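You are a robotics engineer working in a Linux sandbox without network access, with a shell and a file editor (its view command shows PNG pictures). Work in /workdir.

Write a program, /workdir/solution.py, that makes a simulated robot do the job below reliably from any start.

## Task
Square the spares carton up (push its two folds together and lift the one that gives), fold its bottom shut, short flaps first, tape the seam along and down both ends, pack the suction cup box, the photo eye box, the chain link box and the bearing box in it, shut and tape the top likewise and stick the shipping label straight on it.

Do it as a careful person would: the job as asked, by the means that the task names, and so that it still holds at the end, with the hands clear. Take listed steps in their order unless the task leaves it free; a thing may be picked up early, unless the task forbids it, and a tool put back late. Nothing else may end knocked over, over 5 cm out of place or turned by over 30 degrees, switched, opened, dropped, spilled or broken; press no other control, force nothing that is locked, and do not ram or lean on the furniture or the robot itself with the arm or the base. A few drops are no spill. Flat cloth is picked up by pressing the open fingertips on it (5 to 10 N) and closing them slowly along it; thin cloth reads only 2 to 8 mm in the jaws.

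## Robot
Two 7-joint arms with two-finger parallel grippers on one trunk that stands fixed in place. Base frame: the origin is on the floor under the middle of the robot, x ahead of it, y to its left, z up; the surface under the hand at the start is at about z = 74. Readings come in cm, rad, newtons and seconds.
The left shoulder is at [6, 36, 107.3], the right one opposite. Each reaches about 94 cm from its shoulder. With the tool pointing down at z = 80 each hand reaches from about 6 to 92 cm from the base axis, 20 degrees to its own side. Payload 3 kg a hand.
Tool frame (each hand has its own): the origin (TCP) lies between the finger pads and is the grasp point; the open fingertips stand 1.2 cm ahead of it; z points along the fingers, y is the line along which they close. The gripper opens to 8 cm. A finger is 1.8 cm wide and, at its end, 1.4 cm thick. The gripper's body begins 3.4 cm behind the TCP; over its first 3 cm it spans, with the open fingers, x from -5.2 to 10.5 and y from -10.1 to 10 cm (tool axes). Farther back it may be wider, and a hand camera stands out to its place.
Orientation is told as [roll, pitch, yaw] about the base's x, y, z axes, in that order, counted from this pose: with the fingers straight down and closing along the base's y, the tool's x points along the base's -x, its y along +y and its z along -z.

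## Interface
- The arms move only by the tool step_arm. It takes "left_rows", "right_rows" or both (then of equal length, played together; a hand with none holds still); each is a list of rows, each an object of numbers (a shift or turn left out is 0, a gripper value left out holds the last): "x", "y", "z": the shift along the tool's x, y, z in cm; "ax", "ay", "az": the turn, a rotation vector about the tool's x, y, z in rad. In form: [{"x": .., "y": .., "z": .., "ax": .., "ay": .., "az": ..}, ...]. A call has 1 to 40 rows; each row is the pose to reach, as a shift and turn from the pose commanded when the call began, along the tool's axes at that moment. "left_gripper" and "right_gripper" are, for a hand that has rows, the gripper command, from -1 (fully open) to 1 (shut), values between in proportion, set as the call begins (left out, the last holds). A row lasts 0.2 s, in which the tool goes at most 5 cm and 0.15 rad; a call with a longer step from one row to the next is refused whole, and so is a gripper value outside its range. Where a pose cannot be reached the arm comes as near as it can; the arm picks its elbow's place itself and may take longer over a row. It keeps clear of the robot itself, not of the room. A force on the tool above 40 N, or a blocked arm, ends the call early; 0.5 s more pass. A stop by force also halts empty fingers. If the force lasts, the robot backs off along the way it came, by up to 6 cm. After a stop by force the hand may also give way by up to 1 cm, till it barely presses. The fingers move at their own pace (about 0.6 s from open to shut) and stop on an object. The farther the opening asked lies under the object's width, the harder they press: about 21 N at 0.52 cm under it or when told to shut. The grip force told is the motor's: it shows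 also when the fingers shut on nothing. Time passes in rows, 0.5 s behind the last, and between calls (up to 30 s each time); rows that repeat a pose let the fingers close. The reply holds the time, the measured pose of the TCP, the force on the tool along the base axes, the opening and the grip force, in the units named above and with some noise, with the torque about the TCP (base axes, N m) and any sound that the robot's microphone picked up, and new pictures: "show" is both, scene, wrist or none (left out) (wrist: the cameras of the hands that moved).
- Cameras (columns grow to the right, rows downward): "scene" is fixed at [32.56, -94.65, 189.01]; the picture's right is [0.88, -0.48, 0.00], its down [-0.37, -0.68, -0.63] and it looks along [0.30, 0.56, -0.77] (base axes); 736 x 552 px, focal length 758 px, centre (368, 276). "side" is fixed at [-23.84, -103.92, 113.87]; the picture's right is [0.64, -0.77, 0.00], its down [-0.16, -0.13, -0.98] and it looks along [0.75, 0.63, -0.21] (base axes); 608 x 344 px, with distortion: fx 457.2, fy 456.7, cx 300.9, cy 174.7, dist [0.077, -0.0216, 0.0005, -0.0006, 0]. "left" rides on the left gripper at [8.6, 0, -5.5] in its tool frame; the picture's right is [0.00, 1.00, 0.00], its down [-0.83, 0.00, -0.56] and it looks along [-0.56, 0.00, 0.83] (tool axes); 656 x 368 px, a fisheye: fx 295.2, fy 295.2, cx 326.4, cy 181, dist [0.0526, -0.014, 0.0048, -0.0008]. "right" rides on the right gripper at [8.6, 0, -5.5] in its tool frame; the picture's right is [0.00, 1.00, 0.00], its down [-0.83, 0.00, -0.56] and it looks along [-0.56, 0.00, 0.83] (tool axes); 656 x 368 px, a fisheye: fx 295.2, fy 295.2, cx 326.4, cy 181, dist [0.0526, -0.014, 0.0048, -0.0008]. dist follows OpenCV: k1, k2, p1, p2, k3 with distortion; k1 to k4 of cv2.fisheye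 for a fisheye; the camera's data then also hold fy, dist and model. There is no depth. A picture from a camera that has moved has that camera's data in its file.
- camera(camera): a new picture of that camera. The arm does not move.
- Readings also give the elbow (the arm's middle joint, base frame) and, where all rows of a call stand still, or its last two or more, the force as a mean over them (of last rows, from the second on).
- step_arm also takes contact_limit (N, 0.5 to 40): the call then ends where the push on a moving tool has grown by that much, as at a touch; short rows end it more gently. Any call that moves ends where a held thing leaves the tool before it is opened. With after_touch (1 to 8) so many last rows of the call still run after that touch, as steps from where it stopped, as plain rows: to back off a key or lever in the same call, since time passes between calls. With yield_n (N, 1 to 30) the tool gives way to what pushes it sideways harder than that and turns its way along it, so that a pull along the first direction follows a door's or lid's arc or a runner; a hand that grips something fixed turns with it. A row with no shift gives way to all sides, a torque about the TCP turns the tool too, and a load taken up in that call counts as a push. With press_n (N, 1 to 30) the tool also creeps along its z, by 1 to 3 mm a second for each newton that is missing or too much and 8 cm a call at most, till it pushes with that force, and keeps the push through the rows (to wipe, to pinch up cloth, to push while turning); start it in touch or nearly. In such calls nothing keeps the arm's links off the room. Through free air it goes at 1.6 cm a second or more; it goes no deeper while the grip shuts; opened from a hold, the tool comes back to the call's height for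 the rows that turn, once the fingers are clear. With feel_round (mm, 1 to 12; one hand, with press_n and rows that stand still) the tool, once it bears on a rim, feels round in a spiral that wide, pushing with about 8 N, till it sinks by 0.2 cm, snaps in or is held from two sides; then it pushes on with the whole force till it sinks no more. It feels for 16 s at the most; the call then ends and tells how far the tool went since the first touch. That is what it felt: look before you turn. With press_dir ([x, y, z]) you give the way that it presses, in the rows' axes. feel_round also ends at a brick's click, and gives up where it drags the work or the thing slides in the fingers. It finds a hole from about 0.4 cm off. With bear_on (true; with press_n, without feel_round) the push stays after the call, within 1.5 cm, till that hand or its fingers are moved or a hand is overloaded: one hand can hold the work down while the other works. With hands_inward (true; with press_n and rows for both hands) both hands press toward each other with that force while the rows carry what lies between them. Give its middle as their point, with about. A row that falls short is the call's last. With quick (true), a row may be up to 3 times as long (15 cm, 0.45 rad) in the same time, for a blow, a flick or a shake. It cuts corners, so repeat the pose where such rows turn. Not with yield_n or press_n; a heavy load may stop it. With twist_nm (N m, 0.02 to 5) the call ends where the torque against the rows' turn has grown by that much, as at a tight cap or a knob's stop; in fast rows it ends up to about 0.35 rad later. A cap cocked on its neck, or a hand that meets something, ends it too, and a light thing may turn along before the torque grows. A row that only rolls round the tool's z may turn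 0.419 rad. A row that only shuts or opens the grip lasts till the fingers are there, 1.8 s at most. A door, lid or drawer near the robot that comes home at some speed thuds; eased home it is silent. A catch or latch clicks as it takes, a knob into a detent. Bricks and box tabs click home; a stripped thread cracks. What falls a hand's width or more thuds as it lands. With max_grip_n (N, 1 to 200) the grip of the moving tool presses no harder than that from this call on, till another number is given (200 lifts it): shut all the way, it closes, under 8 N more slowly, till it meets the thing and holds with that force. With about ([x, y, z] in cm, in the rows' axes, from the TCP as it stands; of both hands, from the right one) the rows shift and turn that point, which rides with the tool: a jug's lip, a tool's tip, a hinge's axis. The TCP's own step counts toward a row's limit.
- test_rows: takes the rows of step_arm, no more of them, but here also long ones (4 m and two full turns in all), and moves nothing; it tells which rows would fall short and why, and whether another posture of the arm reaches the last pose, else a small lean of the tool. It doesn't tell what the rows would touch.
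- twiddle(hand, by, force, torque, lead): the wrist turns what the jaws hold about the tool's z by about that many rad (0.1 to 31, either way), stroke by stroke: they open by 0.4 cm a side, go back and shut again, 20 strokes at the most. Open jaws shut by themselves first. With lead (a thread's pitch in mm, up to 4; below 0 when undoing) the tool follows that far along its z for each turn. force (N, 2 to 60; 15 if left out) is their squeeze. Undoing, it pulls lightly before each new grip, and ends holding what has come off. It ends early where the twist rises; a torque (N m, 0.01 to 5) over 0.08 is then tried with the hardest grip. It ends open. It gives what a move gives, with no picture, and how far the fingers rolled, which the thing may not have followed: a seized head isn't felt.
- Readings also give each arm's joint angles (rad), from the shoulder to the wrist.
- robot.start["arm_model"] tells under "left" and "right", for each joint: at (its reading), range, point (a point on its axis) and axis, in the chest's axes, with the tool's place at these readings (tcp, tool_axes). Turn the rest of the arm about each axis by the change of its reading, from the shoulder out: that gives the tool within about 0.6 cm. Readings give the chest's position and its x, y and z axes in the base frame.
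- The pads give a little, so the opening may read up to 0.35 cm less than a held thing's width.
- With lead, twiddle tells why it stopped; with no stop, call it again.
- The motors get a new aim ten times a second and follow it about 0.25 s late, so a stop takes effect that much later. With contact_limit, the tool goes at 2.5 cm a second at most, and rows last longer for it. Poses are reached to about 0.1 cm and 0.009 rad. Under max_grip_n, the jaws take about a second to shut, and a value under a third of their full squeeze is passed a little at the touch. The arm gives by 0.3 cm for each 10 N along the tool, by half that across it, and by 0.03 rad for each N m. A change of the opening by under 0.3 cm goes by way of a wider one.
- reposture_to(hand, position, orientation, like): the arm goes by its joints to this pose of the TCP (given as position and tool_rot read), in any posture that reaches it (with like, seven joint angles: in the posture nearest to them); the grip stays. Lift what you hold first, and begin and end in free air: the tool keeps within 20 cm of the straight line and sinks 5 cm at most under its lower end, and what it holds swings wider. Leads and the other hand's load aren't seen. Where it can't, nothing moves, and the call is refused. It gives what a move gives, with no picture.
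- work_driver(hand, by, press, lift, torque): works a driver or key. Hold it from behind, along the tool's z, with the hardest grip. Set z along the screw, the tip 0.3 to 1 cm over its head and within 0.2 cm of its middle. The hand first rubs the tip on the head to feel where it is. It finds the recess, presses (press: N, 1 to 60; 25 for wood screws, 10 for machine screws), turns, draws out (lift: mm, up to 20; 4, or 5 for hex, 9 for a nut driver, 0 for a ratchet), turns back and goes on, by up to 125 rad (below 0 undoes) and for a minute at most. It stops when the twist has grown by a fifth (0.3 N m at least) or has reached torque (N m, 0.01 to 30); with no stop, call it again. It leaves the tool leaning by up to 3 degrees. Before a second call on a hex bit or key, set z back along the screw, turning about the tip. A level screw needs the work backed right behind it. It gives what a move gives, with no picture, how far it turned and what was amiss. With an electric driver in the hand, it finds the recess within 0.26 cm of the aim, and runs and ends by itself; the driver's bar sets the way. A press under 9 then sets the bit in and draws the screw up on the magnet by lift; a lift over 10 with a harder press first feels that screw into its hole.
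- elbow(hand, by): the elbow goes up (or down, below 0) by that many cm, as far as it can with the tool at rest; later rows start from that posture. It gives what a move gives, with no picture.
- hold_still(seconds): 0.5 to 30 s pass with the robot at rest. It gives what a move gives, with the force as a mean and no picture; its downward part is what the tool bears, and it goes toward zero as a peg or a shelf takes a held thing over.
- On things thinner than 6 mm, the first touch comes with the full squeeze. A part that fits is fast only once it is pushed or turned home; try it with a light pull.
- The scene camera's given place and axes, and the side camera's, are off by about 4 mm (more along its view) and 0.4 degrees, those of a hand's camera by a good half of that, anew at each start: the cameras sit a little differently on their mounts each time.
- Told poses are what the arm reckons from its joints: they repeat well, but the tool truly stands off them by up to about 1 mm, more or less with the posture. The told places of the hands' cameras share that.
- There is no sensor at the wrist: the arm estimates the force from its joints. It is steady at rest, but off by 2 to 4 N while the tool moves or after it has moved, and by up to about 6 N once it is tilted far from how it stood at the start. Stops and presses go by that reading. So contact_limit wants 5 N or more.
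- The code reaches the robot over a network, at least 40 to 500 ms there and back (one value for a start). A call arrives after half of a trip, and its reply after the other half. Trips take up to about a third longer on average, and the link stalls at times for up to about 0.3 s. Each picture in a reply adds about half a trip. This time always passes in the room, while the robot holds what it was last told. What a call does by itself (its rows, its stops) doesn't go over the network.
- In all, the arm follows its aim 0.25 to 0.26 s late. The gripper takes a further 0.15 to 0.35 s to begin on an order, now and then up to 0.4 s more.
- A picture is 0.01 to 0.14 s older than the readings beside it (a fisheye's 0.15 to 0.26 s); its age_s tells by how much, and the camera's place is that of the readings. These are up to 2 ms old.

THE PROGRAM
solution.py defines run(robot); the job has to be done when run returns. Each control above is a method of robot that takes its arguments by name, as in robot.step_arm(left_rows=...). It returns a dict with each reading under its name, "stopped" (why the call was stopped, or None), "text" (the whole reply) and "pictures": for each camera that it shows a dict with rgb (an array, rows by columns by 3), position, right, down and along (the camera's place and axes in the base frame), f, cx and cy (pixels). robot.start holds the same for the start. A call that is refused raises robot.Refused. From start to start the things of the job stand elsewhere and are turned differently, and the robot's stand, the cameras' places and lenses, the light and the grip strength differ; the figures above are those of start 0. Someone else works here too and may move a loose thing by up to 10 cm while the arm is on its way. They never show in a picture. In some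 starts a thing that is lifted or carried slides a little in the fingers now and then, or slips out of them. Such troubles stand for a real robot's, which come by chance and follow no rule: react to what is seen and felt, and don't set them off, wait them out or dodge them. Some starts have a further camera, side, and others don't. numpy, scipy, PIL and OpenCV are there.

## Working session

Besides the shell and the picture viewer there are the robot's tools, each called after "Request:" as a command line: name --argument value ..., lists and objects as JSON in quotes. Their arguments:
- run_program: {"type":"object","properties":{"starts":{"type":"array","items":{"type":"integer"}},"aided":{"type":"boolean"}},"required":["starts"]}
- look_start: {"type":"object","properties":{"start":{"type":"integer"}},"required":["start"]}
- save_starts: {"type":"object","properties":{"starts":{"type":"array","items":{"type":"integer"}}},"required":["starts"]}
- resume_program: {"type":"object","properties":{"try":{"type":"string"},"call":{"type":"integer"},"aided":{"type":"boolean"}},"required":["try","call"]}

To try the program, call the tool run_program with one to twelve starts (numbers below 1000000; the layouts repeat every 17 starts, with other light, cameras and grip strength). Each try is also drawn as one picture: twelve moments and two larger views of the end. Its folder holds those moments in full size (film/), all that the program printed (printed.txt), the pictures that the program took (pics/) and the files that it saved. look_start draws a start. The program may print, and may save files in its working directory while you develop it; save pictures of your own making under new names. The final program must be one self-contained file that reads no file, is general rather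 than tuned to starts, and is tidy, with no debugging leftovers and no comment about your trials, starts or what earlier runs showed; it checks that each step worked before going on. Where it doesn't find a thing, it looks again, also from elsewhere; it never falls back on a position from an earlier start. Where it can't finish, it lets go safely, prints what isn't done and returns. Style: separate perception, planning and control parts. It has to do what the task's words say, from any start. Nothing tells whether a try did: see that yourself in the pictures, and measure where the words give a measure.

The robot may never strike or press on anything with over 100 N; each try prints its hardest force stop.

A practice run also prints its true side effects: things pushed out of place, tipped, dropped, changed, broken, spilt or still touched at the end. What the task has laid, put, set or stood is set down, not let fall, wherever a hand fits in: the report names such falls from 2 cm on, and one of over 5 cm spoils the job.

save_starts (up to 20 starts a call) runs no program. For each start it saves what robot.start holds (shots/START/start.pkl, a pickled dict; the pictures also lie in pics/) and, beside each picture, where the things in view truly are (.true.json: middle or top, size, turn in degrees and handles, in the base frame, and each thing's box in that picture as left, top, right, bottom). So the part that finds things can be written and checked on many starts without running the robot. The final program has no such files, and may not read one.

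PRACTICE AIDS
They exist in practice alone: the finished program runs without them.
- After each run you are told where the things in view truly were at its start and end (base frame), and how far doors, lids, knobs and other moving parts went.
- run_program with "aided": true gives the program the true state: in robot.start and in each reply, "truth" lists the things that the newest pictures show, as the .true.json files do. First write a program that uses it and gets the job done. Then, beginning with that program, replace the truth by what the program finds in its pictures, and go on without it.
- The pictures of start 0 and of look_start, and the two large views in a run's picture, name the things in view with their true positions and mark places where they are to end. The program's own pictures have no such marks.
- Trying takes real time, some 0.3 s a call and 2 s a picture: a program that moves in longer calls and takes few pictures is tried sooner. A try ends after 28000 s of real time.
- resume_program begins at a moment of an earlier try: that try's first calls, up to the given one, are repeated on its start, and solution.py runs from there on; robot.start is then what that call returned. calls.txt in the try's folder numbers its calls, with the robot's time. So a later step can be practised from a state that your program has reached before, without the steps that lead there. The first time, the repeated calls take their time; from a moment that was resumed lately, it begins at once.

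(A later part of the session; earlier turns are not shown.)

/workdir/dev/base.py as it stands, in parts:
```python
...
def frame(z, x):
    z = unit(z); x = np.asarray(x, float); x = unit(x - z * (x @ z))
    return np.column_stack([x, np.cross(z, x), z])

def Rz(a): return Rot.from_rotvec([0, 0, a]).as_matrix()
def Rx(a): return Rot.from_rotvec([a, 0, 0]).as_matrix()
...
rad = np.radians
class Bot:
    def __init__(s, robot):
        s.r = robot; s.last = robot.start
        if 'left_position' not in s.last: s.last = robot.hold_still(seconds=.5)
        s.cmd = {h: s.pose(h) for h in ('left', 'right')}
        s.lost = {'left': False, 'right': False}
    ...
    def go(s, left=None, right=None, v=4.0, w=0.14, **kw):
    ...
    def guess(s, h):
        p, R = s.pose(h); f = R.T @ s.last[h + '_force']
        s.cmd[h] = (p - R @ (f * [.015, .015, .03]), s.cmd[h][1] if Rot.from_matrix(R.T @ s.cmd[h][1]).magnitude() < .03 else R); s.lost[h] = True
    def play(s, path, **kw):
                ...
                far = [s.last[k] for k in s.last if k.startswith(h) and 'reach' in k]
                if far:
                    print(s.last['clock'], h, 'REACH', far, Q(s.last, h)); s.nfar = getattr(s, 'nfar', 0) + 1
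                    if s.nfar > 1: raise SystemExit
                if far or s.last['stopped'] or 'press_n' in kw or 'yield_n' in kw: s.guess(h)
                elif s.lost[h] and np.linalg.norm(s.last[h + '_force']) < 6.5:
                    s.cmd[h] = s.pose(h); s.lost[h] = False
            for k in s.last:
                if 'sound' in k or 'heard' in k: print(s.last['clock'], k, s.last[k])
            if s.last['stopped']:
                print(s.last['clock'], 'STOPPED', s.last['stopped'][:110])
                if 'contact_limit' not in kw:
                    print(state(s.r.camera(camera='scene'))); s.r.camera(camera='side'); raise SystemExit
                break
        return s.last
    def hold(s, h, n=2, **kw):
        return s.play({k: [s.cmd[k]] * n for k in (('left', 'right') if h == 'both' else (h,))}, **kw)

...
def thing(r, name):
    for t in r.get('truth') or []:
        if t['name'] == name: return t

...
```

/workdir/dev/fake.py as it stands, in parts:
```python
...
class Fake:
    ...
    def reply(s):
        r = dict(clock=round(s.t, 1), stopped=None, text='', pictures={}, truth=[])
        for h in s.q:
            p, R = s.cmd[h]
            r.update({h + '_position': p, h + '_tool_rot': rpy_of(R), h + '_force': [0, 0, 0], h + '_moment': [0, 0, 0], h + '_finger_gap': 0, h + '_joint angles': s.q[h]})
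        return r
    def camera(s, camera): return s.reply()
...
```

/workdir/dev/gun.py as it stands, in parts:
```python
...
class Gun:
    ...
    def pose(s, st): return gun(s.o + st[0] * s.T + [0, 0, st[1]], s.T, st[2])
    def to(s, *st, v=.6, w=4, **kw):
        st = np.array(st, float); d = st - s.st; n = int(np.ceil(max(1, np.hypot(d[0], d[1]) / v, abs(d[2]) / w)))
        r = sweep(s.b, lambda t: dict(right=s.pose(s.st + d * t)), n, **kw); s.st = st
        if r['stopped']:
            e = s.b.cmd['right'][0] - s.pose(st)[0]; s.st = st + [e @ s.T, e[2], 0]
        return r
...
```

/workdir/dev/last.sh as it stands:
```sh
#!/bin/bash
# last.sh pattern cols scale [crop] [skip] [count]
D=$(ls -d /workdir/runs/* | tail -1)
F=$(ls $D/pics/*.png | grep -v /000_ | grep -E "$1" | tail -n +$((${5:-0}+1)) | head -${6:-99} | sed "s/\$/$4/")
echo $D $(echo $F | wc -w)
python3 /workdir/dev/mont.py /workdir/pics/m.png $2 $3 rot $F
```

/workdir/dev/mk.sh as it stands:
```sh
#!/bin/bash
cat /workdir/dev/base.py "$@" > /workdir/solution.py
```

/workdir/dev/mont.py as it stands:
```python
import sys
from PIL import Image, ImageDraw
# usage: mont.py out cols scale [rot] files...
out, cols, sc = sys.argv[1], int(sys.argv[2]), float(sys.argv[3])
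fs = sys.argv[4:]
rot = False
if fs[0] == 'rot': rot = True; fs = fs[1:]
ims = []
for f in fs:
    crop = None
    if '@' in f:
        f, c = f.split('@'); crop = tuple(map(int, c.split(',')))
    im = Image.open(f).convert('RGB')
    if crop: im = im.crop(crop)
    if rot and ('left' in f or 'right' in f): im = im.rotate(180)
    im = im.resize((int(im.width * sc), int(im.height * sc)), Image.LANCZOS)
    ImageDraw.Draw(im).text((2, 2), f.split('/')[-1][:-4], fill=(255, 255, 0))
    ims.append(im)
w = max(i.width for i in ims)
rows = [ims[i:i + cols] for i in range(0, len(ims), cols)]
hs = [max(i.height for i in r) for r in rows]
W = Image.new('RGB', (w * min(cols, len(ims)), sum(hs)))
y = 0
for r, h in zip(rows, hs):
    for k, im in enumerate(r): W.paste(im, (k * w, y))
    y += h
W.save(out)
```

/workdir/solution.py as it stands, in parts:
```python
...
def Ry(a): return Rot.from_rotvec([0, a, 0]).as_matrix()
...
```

View /workdir/pics/m.png

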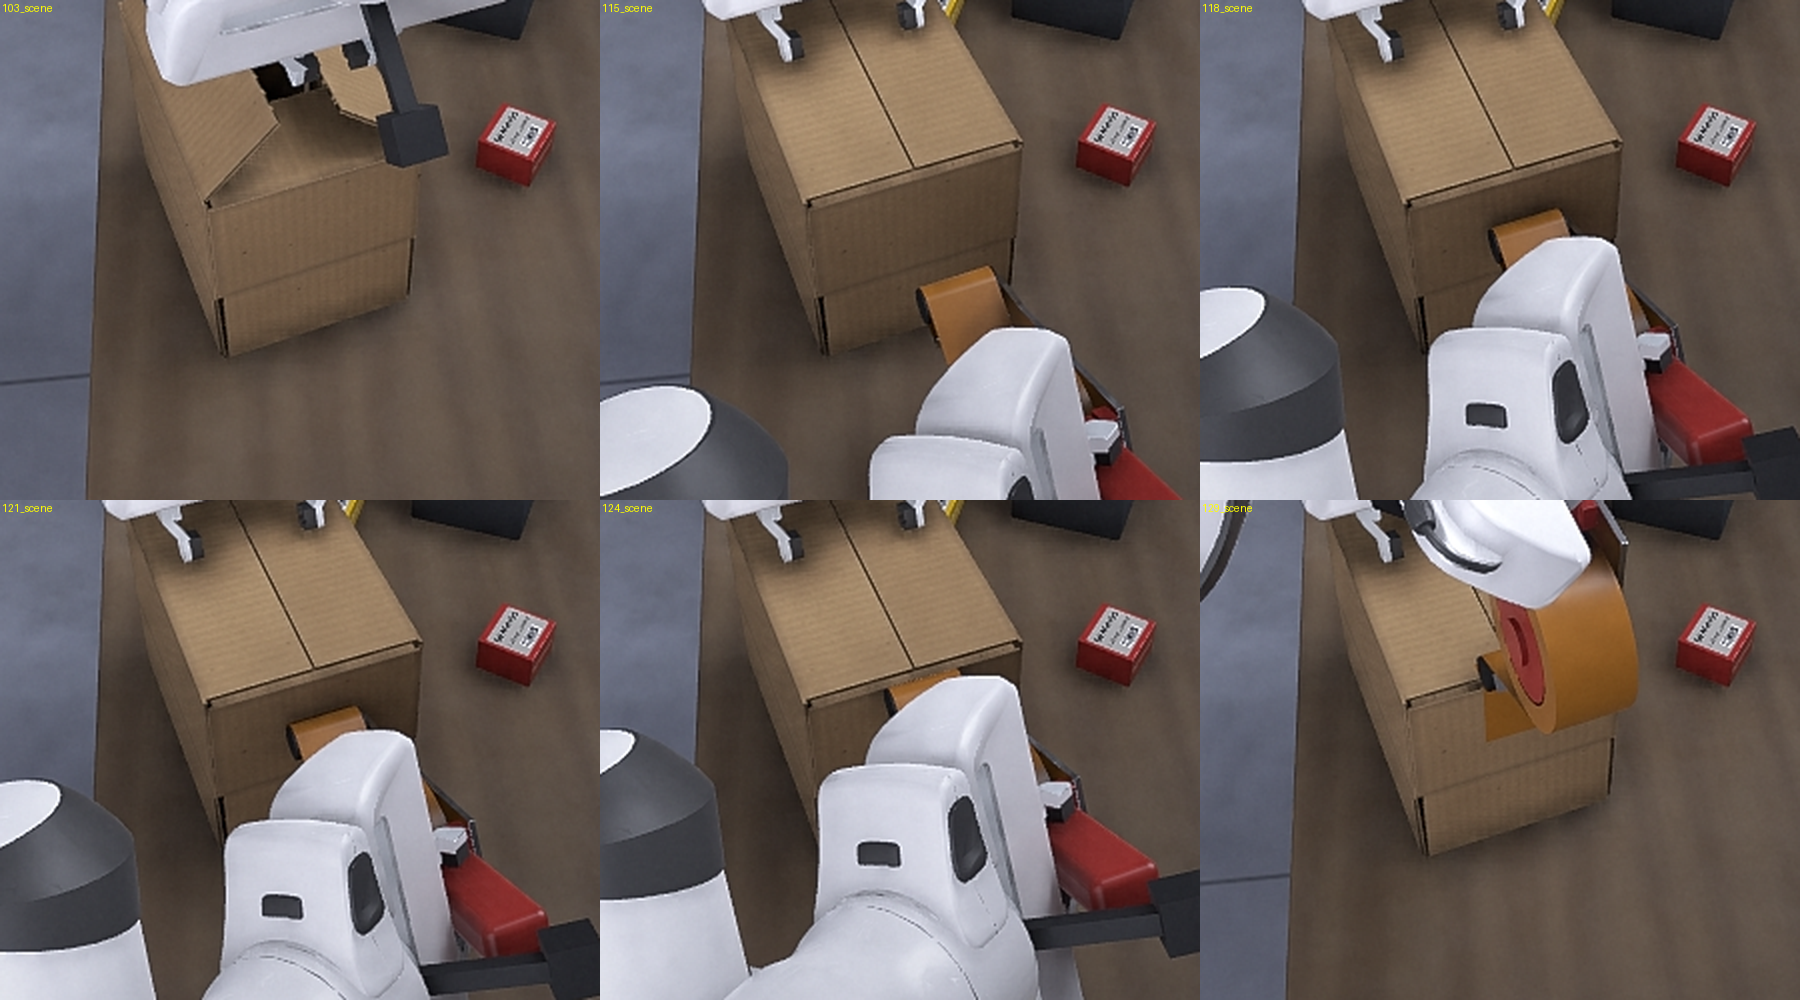

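```bash
cd /workdir && P=runs/027_start11/pics; python - <<'E'
from PIL import Image
P='/workdir/runs/027_start11/pics/'
a=Image.open(P+'133_scene.png').crop((260,230,460,420)).resize((600,570),Image.LANCZOS)
b=Image.open(P+'134_left.png').rotate(180).crop((178,0,478,285)).resize((600,570),Image.LANCZOS)
c=Image.open(P+'130_side.png');d=Image.open(P+'135_side.png')
m=Image.new('RGB',(1216,570+344)); m.paste(a,(0,0)); m.paste(b,(600,0)); m.paste(c,(0,570)); m.paste(d,(608,570)); m.save('/workdir/pics/m.png')
E
```

```text
(no output)
```

View /workdir/pics/m.png

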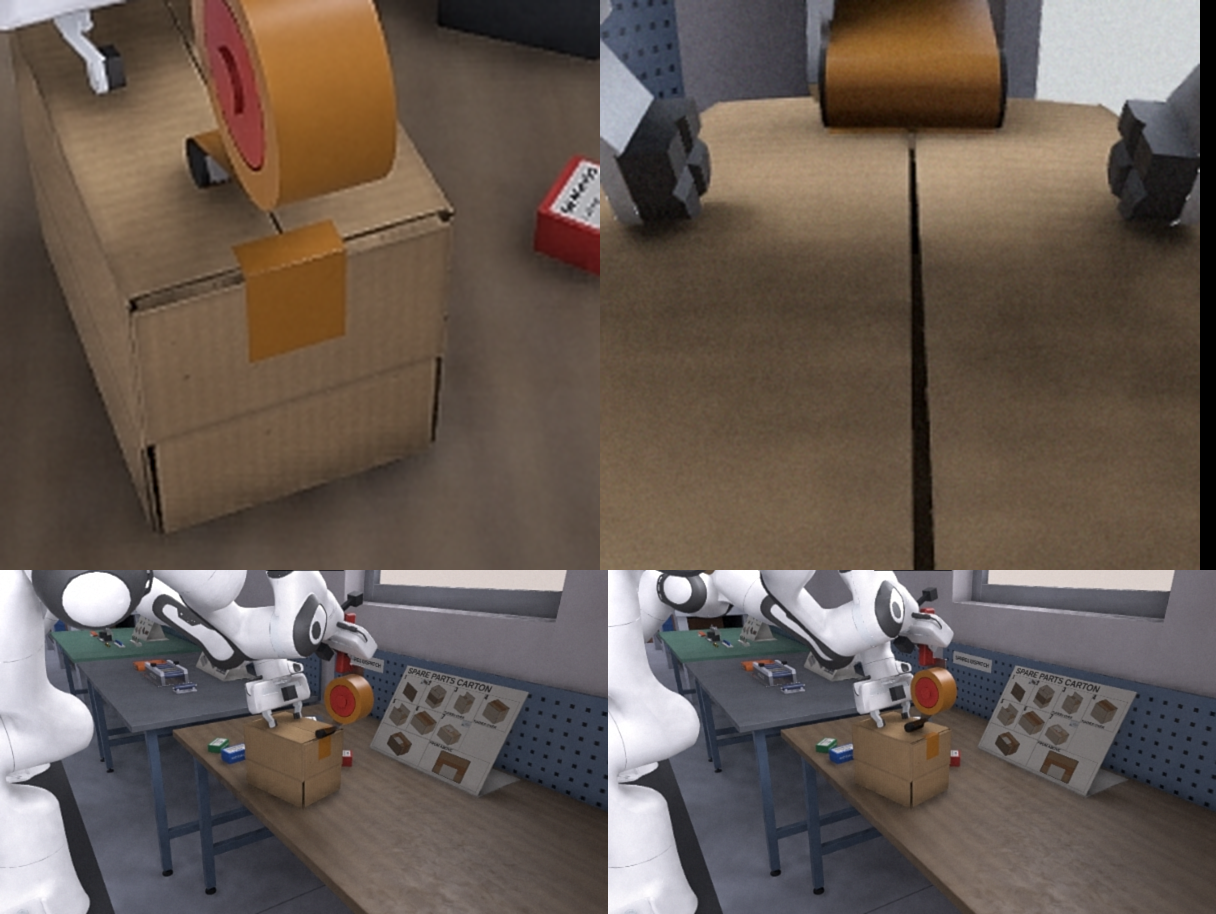

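```bash
cd /workdir && cat >> dev/gun.py <<'E'
    def true(s, r):
        g = thing(r, 'red tape gun')
        if not g: return ''
        p, R = s.b.pose('right'); d = np.array(g['centre']) - p
        e = np.array(g['centre']) - s.o; h = (np.array(g['handles'][0]) - s.o) if 'handles' in g else p - s.o
        k = np.array([-9.35, -1.75]) if 'handles' in g else pg[:2]
        a = np.arctan2((h - e) @ s.T, (h - e)[2]) - np.arctan2(-k[1], -k[0])
        ro = np.array([e @ s.T, e[2]]) + 14.15 * np.array([-np.sin(a), -np.cos(a)]) - 5.05 * np.array([-np.cos(a), np.sin(a)])
        return f"true{ro.round(1)} p{np.degrees(a):.0f}"
    def short(s, cam='scene'):
        r = s.b.hold('right', 2); f = np.array(r['right_mean force']); m = np.array(r['right_moment']) @ np.cross([0, 0, 1], s.T)
        print(s.st.round(1), f"Fs{f @ s.T:.1f} Fz{f[2]:.1f} M{m:.2f} g{r['right_finger_gap']} L{r['left_force']}", s.true(s.b.r.camera(camera=cam)) if cam else ''); return r
E
python - <<'E'
s=open('dev/base.py').read()
s=s.replace("if 'sound' in k or 'heard' in k: print(s.last['clock'], k, s.last[k])","if 'sound' in k or 'heard' in k: print('  >', s.last[k], end=' '); s.heard += str(s.last[k])")
s=s.replace("s.r = robot; s.last = robot.start","s.r = robot; s.last = robot.start; s.heard = ''")
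open('dev/base.py','w').write(s)
s=open('dev/fake.py').read()
s=s.replace("h + '_moment': [0, 0, 0],","h + '_moment': [0, 0, 0], h + '_mean force': [0, 0, 0],")
open('dev/fake.py','w').write(s)
E
cat > dev/e.py <<'E'
def run(robot):
    b = Bot(robot); c = np.array([68.6, -15.9, 86.6]); A = rad(15); C = Rz(A); T = C @ [0, 1, 0]
    b.guess('left')
    b.go(left=(b.cmd['left'][0] + [0, 0, 8], b.cmd['left'][1]), v=1.5)
    RL = C @ Rx(rad(-50)) @ frame([0, 0, -1], [0, 1, 0]); hold = lambda up: (c + C @ [0, 7, 5.25 + 1.45 + up], RL)
    b.go(left=hold(8)); b.go(left=hold(-.9), v=.6)
    g = Gun(b, T, [-18, -4.5, -55]); g.o = c + [0, 0, 5.25]
    for p in (0, -10, -20, -30, -40, -50):
        g.to(-13.2, -4.5, p, v=1); g.to(-12, -4.5, p, v=.3); g.to(-12, -4.2, p, v=.3); g.short(None)
        if b.heard: break
    g.to(-12.2, -2, p, v=.3); g.short()
    g.to(-12.6, 1, p, v=.3); g.short()
    g.to(-12.6, 3, p, v=.3); g.short()
    g.to(-12.6, 2.5, p, v=.3); g.short(None)
    g.to(-12, 2.5, 20, v=.3); g.short()
    g.to(-9, 2.2, 25, v=.3); g.short()
    g.to(-7, .6, 25, v=.3); g.short()
    g.to(-5, .6, 25, v=.3); g.short(); b.heard = ''; s = -5
    for p in (20, 15, 10, 5, 0, -5, -10, -15, -20, -25, -30):
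        s += .6; g.to(s, .9, p, v=.3); g.short(None)
        if 'snap' in b.heard: break
    g.short(); g.to(s, 6, 20); g.short(); robot.camera(camera='left'); robot.camera(camera='side')
E
sh dev/mk.sh dev/gun.py dev/e.py
cat > /tmp/f.py <<'E'
import sys; sys.path.insert(0,'/workdir'); sys.path.insert(0,'/workdir/dev')
from fake import *
from solution import *
import solution
f=Fake(ql=[0.8, 0.6, -0.1, 1.67, 0.01, 0.52, 0.16],verbose=0)
b=Bot(f); c = np.array([68.6, -15.9, 86.6]); A = rad(15); C = Rz(A); T = C @ [0, 1, 0]
g = Gun(b, T, [-18, -4.5, -55]); g.o = c + [0, 0, 5.25]
b.go(left=(c + C @ [0, 3, 5.25 + 1.45], C @ Rx(rad(-20)) @ frame([0, 0, -1], [0, 1, 0])), right=g.pose(g.st))
f.start=f.reply(); f.verbose=2
solution.run(f)
E
python /tmp/f.py | grep -E "\[run|Error"
```

```text
  [run:195] d44 l m0.96(q2) w65.8 dq0.03
  [run:197] d46 l m0.89(q6) w63.2 dq0.23
  [run:197] d50 l m0.76(q6) w57.8 dq0.01
  [run:200] d31 r m0.30(q2) w58.2 dq0.10
  [run:200] d30 r m0.58(q6) w48.4 dq0.01
  [run:200] d31 r m0.59(q6) w48.3 dq0.02
  [run:200] d32 r m0.61(q6) w49.4 dq0.09
  [run:200] d33 r m0.65(q6) w49.3 dq0.01
  [run:200] d34 r m0.66(q6) w49.1 dq0.01
  [run:200] d35 r m0.65(q7) w50.7 dq0.09
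  [run:200] d36 r m0.66(q7) w50.6 dq0.01
  [run:200] d36 r m0.68(q7) w50.3 dq0.01
  [run:200] d38 r m0.56(q7) w52.2 dq0.08
  [run:200] d39 r m0.56(q7) w52.0 dq0.01
  [run:200] d39 r m0.58(q7) w51.7 dq0.01
  [run:200] d40 r m0.47(q2) w53.8 dq0.07
  [run:200] d41 r m0.47(q2) w53.7 dq0.01
  [run:200] d41 r m0.48(q2) w53.2 dq0.00
  [run:200] d42 r m0.32(q2) w55.5 dq0.06
  [run:200] d43 r m0.33(q2) w55.3 dq0.01
  [run:200] d43 r m0.35(q2) w54.7 dq0.01
  [run:202] d43 r m0.36(q2) w54.8 dq0.00
  [run:203] d44 r m0.39(q2) w55.1 dq0.00
  [run:204] d45 r m0.42(q2) w55.3 dq0.00
  [run:205] d45 r m0.44(q2) w55.2 dq0.00
  [run:206] d29 r m0.46(q7) w54.7 dq0.17
  [run:207] d25 r m0.77(q6) w49.8 dq0.02
  [run:208] d22 r m0.90(q6) w49.9 dq0.01
  [run:209] d21 r m0.95(q4) w50.1 dq0.01
  [run:211] d22 r m0.90(q6) w50.0 dq0.04
  [run:211] d23 r m0.82(q6) w49.6 dq0.04
  [run:211] d24 r m0.75(q6) w49.1 dq0.05
  [run:211] d25 r m0.71(q6) w48.5 dq0.04
  [run:211] d26 r m0.70(q6) w48.2 dq0.03
  [run:211] d27 r m0.69(q6) w48.1 dq0.03
  [run:211] d28 r m0.68(q6) w48.0 dq0.05
  [run:211] d28 r m0.68(q6) w47.9 dq0.05
  [run:211] d28 r m0.68(q6) w47.9 dq0.05
  [run:211] d29 r m0.68(q6) w47.9 dq0.05
  [run:211] d29 r m0.67(q6) w48.0 dq0.03
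  [run:213] d23 r m0.68(q6) w51.2 dq0.08
```

Request:
resume_program --try "027_start11" --call 81 --aided true

```text
start 11: the program ran to its end; ended at 330 s after 79 calls; force stops 0; side effects: spares carton back bottom is still touched; spares carton front bottom is still touched; spares gun is still touched; picture: runs/028_start11/film.png
truly, at the start (base frame, cm): spares carton middle [65.8, -13.3, 74.2], turned -81.0 degrees; suction cup box middle [63.2, 10.0, 75.8], turned 8.0 degrees; spares carton inside top [61.4, -14.0, 81.8], turned -81.0 degrees; photo eye box middle [76.2, 8.7, 75.5], turned 68.0 degrees; chain link box middle [61.4, 20.9, 75.3], turned 42.0 degrees; bearing box middle [90.1, -10.8, 75.7], turned 54.0 degrees; shipping label middle [88.7, 12.9, 81.5], turned -115.0 degrees; spares carton back bottom flap middle [59.4, -29.5, 75.1], turned to 0.0 degrees (shut 90.0, open 0.0); spares carton right bottom flap middle [60.3, -32.9, 74.4], turned to -0.0 degrees (shut 90.0, open 0.0); spares carton back wall middle [68.1, -28.1, 75.1], turned to 178.0 degrees (shut 90.0, open 0.0); spares carton right wall middle [68.7, -31.5, 74.4], turned to 2.0 degrees (shut 90.0, open 0.0); spares carton front bottom flap middle [57.0, -14.6, 74.2], turned to 0.0 degrees (shut 90.0, open 0.0); spares carton back top flap middle [76.9, -26.7, 75.1], turned to 0.0 degrees (shut 90.0, open 0.0); spares carton right top flap middle [77.1, -30.2, 74.4], turned to -0.0 degrees (shut 90.0, open 0.0); spares carton left bottom flap middle [56.9, -11.1, 74.8], turned to 0.0 degrees (shut 90.0, open 0.0); spares carton left wall middle [65.2, -9.8, 74.8], turned to 2.0 degrees (shut 90.0, open 0.0)
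truly, at the end (base frame, cm): spares carton middle [61.2, -17.8, 86.6], turned -75.0 degrees; suction cup box middle [63.2, 10.0, 75.8], turned 8.0 degrees; spares carton inside top [68.6, -15.8, 91.1], turned -75.0 degrees; photo eye box middle [76.2, 8.7, 75.5], turned 68.0 degrees; chain link box middle [61.4, 20.9, 75.3], turned 42.0 degrees; bearing box middle [90.1, -10.8, 75.7], turned 54.0 degrees; shipping label middle [88.7, 12.9, 81.5], turned -115.0 degrees; spares carton left wall middle [65.8, -5.0, 86.6], turned to 89.9 degrees (shut 90.0, open 0.0); spares carton back bottom flap middle [72.3, -14.9, 91.7], turned to 90.3 degrees (shut 90.0, open 0.0); spares carton front bottom flap middle [64.9, -16.8, 91.7], turned to 90.3 degrees (shut 90.0, open 0.0); red tape gun middle [68.3, -14.1, 112.7], turned -75.0 degrees; spares carton back wall middle [76.0, -13.9, 86.6], turned to 90.1 degrees (shut 90.0, open 0.0); spares carton right bottom flap middle [70.5, -23.0, 91.3], turned to 90.0 degrees (shut 90.0, open 0.0); spares carton left top flap middle [65.7, -5.0, 78.1], turned to -1.1 degrees (shut 90.0, open 0.0); spares carton back top flap middle [76.0, -13.9, 77.8], turned to 0.8 degrees (shut 90.0, open 0.0); spares carton front top flap middle [61.2, -17.8, 77.8], turned to 1.0 degrees (shut 90.0, open 0.0)
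truly, parts that move: spares carton back bottom flap turns from 90 (shut) to 0 (open) degrees: 0 at the start, 0 to 90.3 on the way, 90.3 at the end; spares carton right bottom flap turns from 90 (shut) to 0 (open) degrees: -0 at the start, -0 to 90 on the way, 90 at the end; spares carton back wall turns from 90 (shut) to 0 (open) degrees: 178 at the start, 90.1 to 178 on the way, 90.1 at the end; spares carton right wall turns from 90 (shut) to 0 (open) degrees: 2 at the start, 2 to 89.9 on the way, 89.9 at the end; spares carton front bottom flap turns from 90 (shut) to 0 (open) degrees: 0 at the start, 0 to 90.3 on the way, 90.3 at the end; spares carton back top flap turns from 90 (shut) to 0 (open) degrees: 0 at the start, 0 to 0.8 on the way, 0.8 at the end; spares carton right top flap turns from 90 (shut) to 0 (open) degrees: -0 at the start, -0 to 0.6 on the way, 0.6 at the end; spares carton left bottom flap turns from 90 (shut) to 0 (open) degrees: 0 at the start, 0 to 90 on the way, 90 at the end
[-12.   -4.2   0. ] Fs-3.0 Fz-6.3 M0.11 g2.21 L[2.5, 2.0, 14.9] 
[-12.   -4.2 -10. ] Fs-1.6 Fz-5.5 M0.54 g2.21 L[0.6, 1.7, 14.7] 
[-12.   -4.2 -20. ] Fs-0.7 Fz-7.6 M0.33 g2.21 L[1.3, 1.6, 14.8] 
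[-12.   -4.2 -30. ] Fs-1.7 Fz-6.9 M0.48 g2.21 L[1.4, 1.8, 15.4] 
[-12.   -4.2 -40. ] Fs-1.1 Fz-7.7 M0.48 g2.21 L[0.6, 1.5, 14.2] 
[-12.   -4.2 -50. ] Fs-2.9 Fz-7.9 M0.32 g2.21 L[0.7, 2.7, 13.7] 
[-12.2  -2.  -50. ] Fs-1.4 Fz-7.3 M0.12 g2.21 L[1.1, 2.0, 13.5] true[-12.4  -2.3] p-50
[-12.6   1.  -50. ] Fs0.7 Fz-8.2 M0.04 g2.21 L[2.0, 0.1, 13.3] true[-12.9   0.5] p-49
[-12.6   3.  -50. ] Fs-0.9 Fz-6.2 M0.02 g2.21 L[2.8, -0.6, 12.6] true[-12.8   2.6] p-49
[-12.6   2.5 -50. ] Fs-0.0 Fz-5.6 M-0.04 g2.21 L[2.9, -0.9, 12.5] 
[-12.    2.5  20. ] Fs0.9 Fz-8.1 M-0.15 g2.18 L[2.2, 0.7, 13.5] true[-12.    2.3] p20
[-9.   2.2 25. ] Fs0.5 Fz-7.9 M-0.07 g2.21 L[3.3, 1.2, 14.0] true[-9.   2.1] p25
  > rip [-7.   0.6 25. ] Fs0.3 Fz5.1 M0.94 g2.21 L[2.7, 1.0, 13.6] true[-7.8  1.2] p28
  > rip [-5.   0.6 25. ] Fs-0.9 Fz3.1 M0.79 g2.21 L[2.1, 1.2, 14.3] true[-5.9  1.2] p28
  > rip [-4.4  0.9 20. ] Fs-1.5 Fz-0.6 M0.42 g2.21 L[1.4, 1.5, 14.2] 
[-3.8  0.9 15. ] Fs-2.1 Fz1.6 M0.54 g2.21 L[2.0, 1.3, 13.4] 
[-3.2  0.9 10. ] Fs-0.8 Fz5.8 M0.48 g2.21 L[1.4, 1.0, 13.2] 
  > rip [-2.6  0.9  5. ] Fs-0.0 Fz6.4 M0.30 g2.21 L[1.9, 1.4, 13.7] 
[-2.   0.9  0. ] Fs0.0 Fz7.7 M-0.08 g2.21 L[2.2, 0.5, 13.7] 
  > rip [-1.4  0.9 -5. ] Fs-0.1 Fz4.5 M-0.25 g2.21 L[2.3, 1.7, 14.5] 
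[ -0.8   0.9 -10. ] Fs-0.1 Fz4.7 M-0.46 g2.21 L[1.7, 1.9, 13.5] 
  > rip [ -0.2   0.9 -15. ] Fs-1.2 Fz4.7 M-0.90 g2.21 L[2.4, 1.7, 13.8] 
[  0.4   0.9 -20. ] Fs-0.6 Fz2.1 M-0.69 g2.21 L[2.1, 1.3, 14.9] 
[  1.    0.9 -25. ] Fs-0.4 Fz0.8 M-0.80 g2.21 L[1.7, 1.6, 14.2] 
  > rip [  1.6   0.9 -30. ] Fs-0.1 Fz-0.2 M-0.74 g2.21 L[2.1, 2.2, 13.9] 
[  1.6   0.9 -30. ] Fs-0.2 Fz-0.1 M-0.69 g2.21 L[1.9, 2.3, 13.9] true[2.1 1.2] p-32
  > rip [ 1.6  6.  20. ] Fs1.3 Fz-7.5 M-0.28 g2.21 L[1.8, 1.7, 13.4] true[1.7 5.8] p20
```

```bash
cd /workdir && bash dev/last.sh scene 3 2.2 @240,200,480,420 2 6
```

```text
/workdir/runs/028_start11 6
```

View /workdir/pics/m.png

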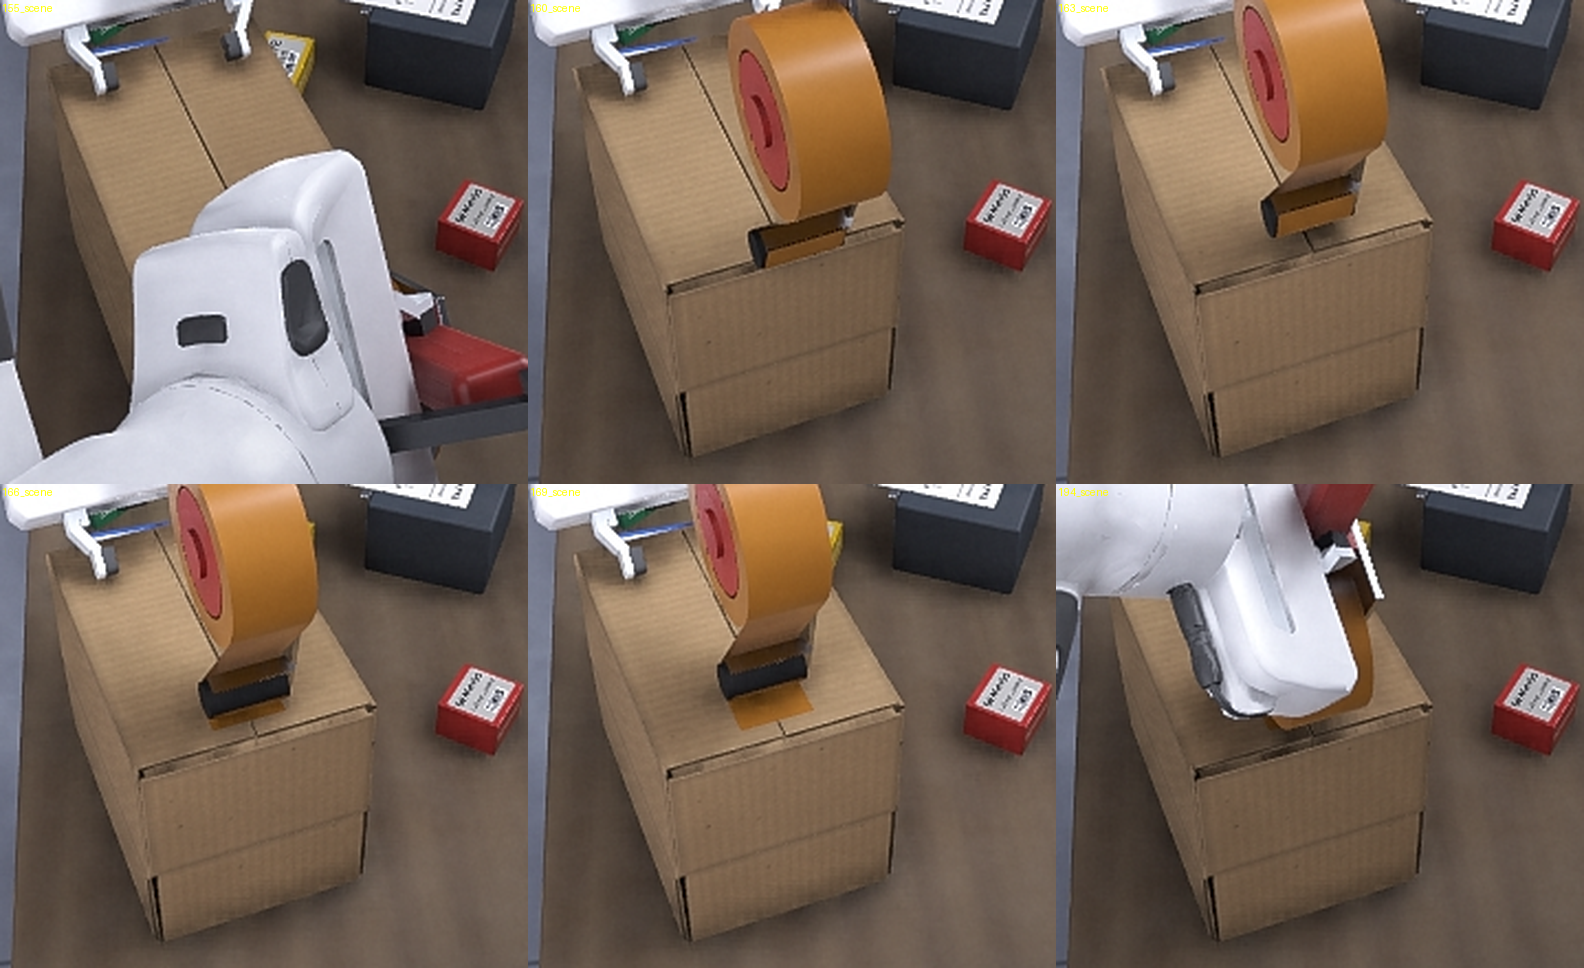

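```bash
cd /workdir && cat > dev/end3.py <<'E'
import sys, glob
from PIL import Image
D=sorted(glob.glob('/workdir/runs/*'))[-1]
g=lambda c: Image.open(sorted(glob.glob(D+f'/pics/*{c}.png'))[-1])
a=g('scene').crop((240,180,480,420)).resize((480,480),Image.LANCZOS)
b=g('left').rotate(180).crop((144,0,512,368)).resize((480,480),Image.LANCZOS)
c=g('side').crop((220,80,380,240)).resize((480,480),Image.LANCZOS)
m=Image.new('RGB',(1440,480)); m.paste(a,(0,0)); m.paste(b,(480,0)); m.paste(c,(960,0)); m.save('/workdir/pics/m.png')
E
python dev/end3.py
```

```text
(no output)
```

View /workdir/pics/m.png

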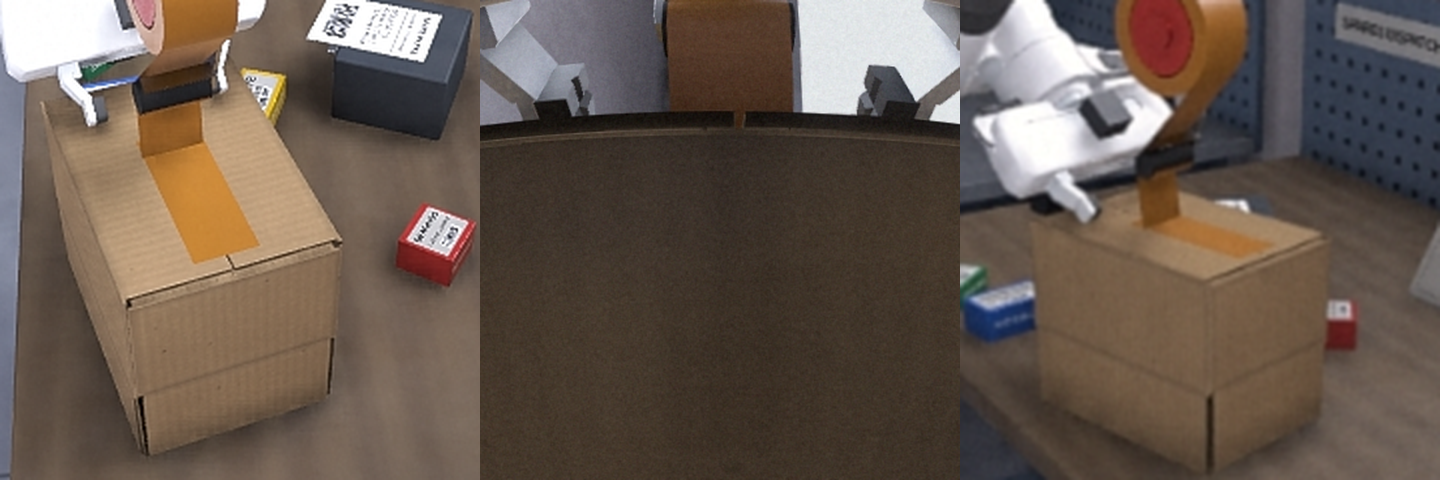

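```bash
cd /workdir
cat > dev/e.py <<'E'
def run(robot):
    b = Bot(robot); c = np.array([64.95, -14.45, 86.6]); A = rad(59); C = Rz(A); T = C @ [0, 1, 0]
    b.guess('left')
    b.go(left=(b.cmd['left'][0] + [0, 0, 8], b.cmd['left'][1]), v=1.5)
    def hold(x, s, yaw, up):
        R = C @ Rz(rad(yaw)) @ Ry(rad(32)) @ frame([0, 0, -1], [1, 0, 0])
        return c + C @ [x, s, 5.25 + up] - R @ [.9, 0, 1.2], R
    b.go(left=hold(0, 5, 35, 8)); b.go(left=hold(0, 5, 35, -.7), v=.6)
    g = Gun(b, T, [-16, -4.5, -8]); g.o = c + [0, 0, 5.25]; b.go(right=g.pose(g.st)); g.short()
    p = -8
    for s in (-12.2, -11.9, -11.6, -11.3, -11):
        g.to(s, -4.5, p, v=.3); g.short(None)
        if b.heard: break
    g.to(s, -1, p, v=.3); g.short()
    g.to(-11.5, .5, p, v=.2); g.short()
    g.to(-11, 1.3, p, v=.2); g.short()
    g.to(-10, 1.1, p, v=.2); g.short()
    g.to(-4, 1.1, 0, v=.4); g.short()
    b.go(left=hold(0, 5, 35, 1.5), v=.6); b.go(left=hold(6.5, 0, 0, 1.5)); b.go(left=hold(6.5, 0, 0, -.6), v=.4)
    g.to(9, 1.1, 45, v=.5); g.short()
    g.to(11, 1, 58, v=.3); g.short()
    g.to(11.9, 0, 58, v=.2); g.short()
    g.to(11.9, -2, 58, v=.3); g.short()
    g.to(11.9, -6, 58, v=.3); g.short(); b.heard = ''
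    for p in (52, 48, 44, 40, 36, 32):
        g.to(12.1 + max(0, 46 - p) * .05, -6, p, v=.3); g.short(None)
        if 'snap' in b.heard: break
    g.to(17, -5, 50); g.short(); robot.camera(camera='left'); robot.camera(camera='side')
E
sh dev/mk.sh dev/gun.py dev/e.py
cat > /tmp/f.py <<'E'
import sys; sys.path.insert(0,'/workdir'); sys.path.insert(0,'/workdir/dev')
from fake import *
from solution import *
import solution
f=Fake(ql=[0.8, 0.6, -0.1, 1.67, 0.01, 0.52, 0.16],verbose=0)
b=Bot(f); c = np.array([64.95, -14.45, 86.6]); A = rad(59); C = Rz(A); T = C @ [0, 1, 0]
g = Gun(b, T, [-18, -4.5, 0]); g.o = c + [0, 0, 5.25]
b.go(left=(c + C @ [0, 3, 5.25 + 1.45], C @ Rx(rad(-20)) @ frame([0, 0, -1], [0, 1, 0])), right=g.pose(g.st))
f.start=f.reply(); f.verbose=2
solution.run(f)
E
python /tmp/f.py | grep -E "\[run|Error"
```

```text
  [run:195] d26 l m1.12(q6) w60.3 dq0.03
  [run:199] d27 l m1.11(q6) w59.5 dq0.18
  [run:199] d29 l m1.05(q6) w58.0 dq0.01
  [run:200] d33 r m0.37(q7) w65.3 dq0.14
  [run:203] d29 r m0.38(q7) w65.1 dq0.01
  [run:203] d29 r m0.43(q7) w62.2 dq0.01
  [run:203] d29 r m0.43(q7) w62.1 dq0.01
  [run:203] d28 r m0.44(q7) w61.8 dq0.01
  [run:203] d28 r m0.44(q7) w61.6 dq0.01
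  [run:205] d28 r m0.39(q7) w62.2 dq0.01
  [run:206] d30 r m0.37(q7) w63.0 dq0.01
  [run:207] d31 r m0.36(q7) w62.9 dq0.01
  [run:208] d30 r m0.37(q7) w62.7 dq0.01
  [run:209] d22 r m0.39(q7) w61.5 dq0.03
  [run:210] d21 l m1.06(q6) w57.5 dq0.01
  [run:210] d21 l m0.81(q2) w68.1 dq0.18
  [run:210] d21 l m0.79(q2) w68.1 dq0.01
  [run:211] d20 r m0.29(q5) w53.2 dq0.37
  [run:212] d22 r m0.35(q5) w40.9 dq0.08
  [run:213] d24 r m0.40(q5) w38.1 dq0.03
  [run:214] d25 r m0.39(q5) w37.6 dq0.01
  [run:215] d26 r m0.28(q5) w37.5 dq0.01
  [run:217] d26 r m0.33(q5) w37.2 dq0.06
  [run:217] d25 r m0.44(q5) w36.6 dq0.07
  [run:217] d24 r m0.48(q4) w36.4 dq0.07
  [run:217] d24 r m0.48(q4) w36.5 dq0.07
  [run:217] d23 r m0.48(q4) w36.6 dq0.07
  [run:217] d22 r m0.49(q4) w36.8 dq0.07
  [run:219] d23 r m0.47(q4) w36.9 dq0.04
```

Request:
resume_program --try "025_start11" --call 71 --aided true

```text
start 11: the program ran to its end; ended at 269 s after 47 calls; force stops 0; side effects: spares carton back bottom is still touched; spares gun is still touched; picture: runs/029_start11/film.png
truly, at the start (base frame, cm): spares carton middle [65.8, -13.3, 74.2], turned -81.0 degrees; suction cup box middle [63.2, 10.0, 75.8], turned 8.0 degrees; spares carton inside top [61.4, -14.0, 81.8], turned -81.0 degrees; photo eye box middle [76.2, 8.7, 75.5], turned 68.0 degrees; chain link box middle [61.4, 20.9, 75.3], turned 42.0 degrees; bearing box middle [90.1, -10.8, 75.7], turned 54.0 degrees; shipping label middle [88.7, 12.9, 81.5], turned -115.0 degrees; spares carton back bottom flap middle [59.4, -29.5, 75.1], turned to 0.0 degrees (shut 90.0, open 0.0); spares carton right bottom flap middle [60.3, -32.9, 74.4], turned to -0.0 degrees (shut 90.0, open 0.0); spares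 carton back wall middle [68.1, -28.1, 75.1], turned to 178.0 degrees (shut 90.0, open 0.0); spares carton right wall middle [68.7, -31.5, 74.4], turned to 2.0 degrees (shut 90.0, open 0.0); spares carton front bottom flap middle [57.0, -14.6, 74.2], turned to 0.0 degrees (shut 90.0, open 0.0); spares carton back top flap middle [76.9, -26.7, 75.1], turned to 0.0 degrees (shut 90.0, open 0.0); spares carton right top flap middle [77.1, -30.2, 74.4], turned to -0.0 degrees (shut 90.0, open 0.0); spares carton left bottom flap middle [56.9, -11.1, 74.8], turned to 0.0 degrees (shut 90.0, open 0.0); spares carton left wall middle [65.2, -9.8, 74.8], turned to 2.0 degrees (shut 90.0, open 0.0)
truly, at the end (base frame, cm): spares carton middle [64.5, -21.8, 86.6], turned -26.0 degrees; suction cup box middle [63.2, 10.0, 75.8], turned 8.0 degrees; spares carton inside top [67.9, -14.9, 91.1], turned -26.0 degrees; photo eye box middle [76.2, 8.7, 75.5], turned 68.0 degrees; chain link box middle [61.4, 20.9, 75.3], turned 42.0 degrees; bearing box middle [90.1, -10.8, 75.7], turned 54.0 degrees; shipping label middle [88.7, 12.9, 81.5], turned -115.0 degrees; spares carton back bottom flap middle [69.6, -11.5, 91.7], turned to 90.2 degrees (shut 90.0, open 0.0); spares carton back wall middle [71.2, -8.0, 86.6], turned to 90.3 degrees (shut 90.0, open 0.0); spares carton left bottom flap middle [61.2, -11.7, 91.3], turned to 89.9 degrees (shut 90.0, open 0.0); red tape gun middle [45.6, -3.6, 99.7], turned -36.0 degrees; spares carton front bottom flap middle [66.2, -18.4, 91.7], turned to 90.2 degrees (shut 90.0, open 0.0); spares carton right bottom flap middle [74.5, -18.1, 91.3], turned to 89.9 degrees (shut 90.0, open 0.0); spares carton left wall middle [57.8, -10.1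, 86.6], turned to 89.7 degrees (shut 90.0, open 0.0); spares carton back top flap middle [71.2, -8.0, 77.8], turned to 0.4 degrees (shut 90.0, open 0.0); spares carton right wall middle [78.0, -19.8, 86.6], turned to 89.7 degrees (shut 90.0, open 0.0)
truly, parts that move: spares carton back bottom flap turns from 90 (shut) to 0 (open) degrees: 0 at the start, 0 to 90.3 on the way, 90.2 at the end; spares carton right bottom flap turns from 90 (shut) to 0 (open) degrees: -0 at the start, -0 to 90 on the way, 89.9 at the end; spares carton back wall turns from 90 (shut) to 0 (open) degrees: 178 at the start, 90.1 to 178 on the way, 90.3 at the end; spares carton right wall turns from 90 (shut) to 0 (open) degrees: 2 at the start, 2 to 89.9 on the way, 89.7 at the end; spares carton front bottom flap turns from 90 (shut) to 0 (open) degrees: 0 at the start, 0 to 90.3 on the way, 90.2 at the end; spares carton back top flap turns from 90 (shut) to 0 (open) degrees: 0 at the start, 0 to 0.4 on the way, 0.4 at the end; spares carton right top flap turns from 90 (shut) to 0 (open) degrees: -0 at the start, -0 to 0.6 on the way, 0.6 at the end; spares carton left bottom flap turns from 90 (shut) to 0 (open) degrees: 0 at the start, 0 to 90 on the way, 89.9 at the end
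[-16.   -4.5  -8. ] Fs1.0 Fz-6.7 M-0.01 g2.21 L[-0.3, 0.9, 10.6] true[-16.3  -4.5] p-7
[-12.2  -4.5  -8. ] Fs0.4 Fz-5.8 M0.41 g2.21 L[-0.7, 1.9, 10.3] 
[-11.9  -4.5  -8. ] Fs-0.1 Fz-5.7 M0.73 g2.21 L[-0.6, 1.8, 10.7] 
[-11.6  -4.5  -8. ] Fs-1.1 Fz-6.1 M0.66 g2.21 L[-0.4, 1.7, 10.4] 
  > rip [-11.3  -4.5  -8. ] Fs-2.5 Fz-6.7 M0.97 g2.24 L[0.0, 1.6, 11.0] 
[-11.3  -1.   -8. ] Fs-2.0 Fz-7.2 M0.77 g2.24 L[-1.1, 1.4, 10.6] true[-12.4  -1.1] p-6
[-11.5   0.5  -8. ] Fs0.4 Fz-3.2 M0.34 g2.21 L[-0.4, 0.2, 10.7] true[-11.6   0.6] p-8
[-11.    1.3  -8. ] Fs1.5 Fz-6.3 M0.14 g2.21 L[-0.3, 0.8, 9.5] true[-11.1   1.3] p-8
[-10.    1.1  -8. ] Fs0.8 Fz-4.0 M0.19 g2.21 L[0.3, 0.6, 9.5] true[-10.    1.2] p-8
  > snap, rip, rip [-4.   1.1  0. ] Fs1.6 Fz-2.3 M-0.01 g2.21 L[1.2, 1.6, 10.1] true[-3.8  1.3] p-1
  > rip, rip, rip [ 9.   1.1 45. ] Fs0.8 Fz-3.6 M0.21 g2.21 L[2.1, 1.4, 6.6] true[8.9 1.2] p45
  > rip [11.  1. 58.] Fs2.7 Fz-3.6 M0.33 g2.21 L[2.1, 0.7, 8.0] true[10.9  1.2] p58
[11.9  0.  58. ] Fs7.0 Fz2.0 M0.61 g2.21 L[3.4, 1.2, 6.7] true[11.9  0.5] p59
[11.9 -2.  58. ] Fs13.6 Fz8.0 M1.00 g2.39 L[4.8, -1.0, 6.6] true[10.9  0.6] p65
268.3 STOPPED stopped in row 8 (right hand): the arm was blocked (forearm on the robot's body); the commanded pose is now th
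C[64.5, -21.8, 86.6] y-26 t90 fb=90 kb=90 kw=90 lb=90 lt=-1 lw=90 rb=90 rw=90
```

```bash
cd /workdir; bash dev/last.sh scene 4 2.2 @240,230,440,420 1 8
```

```text
/workdir/runs/029_start11 8
```

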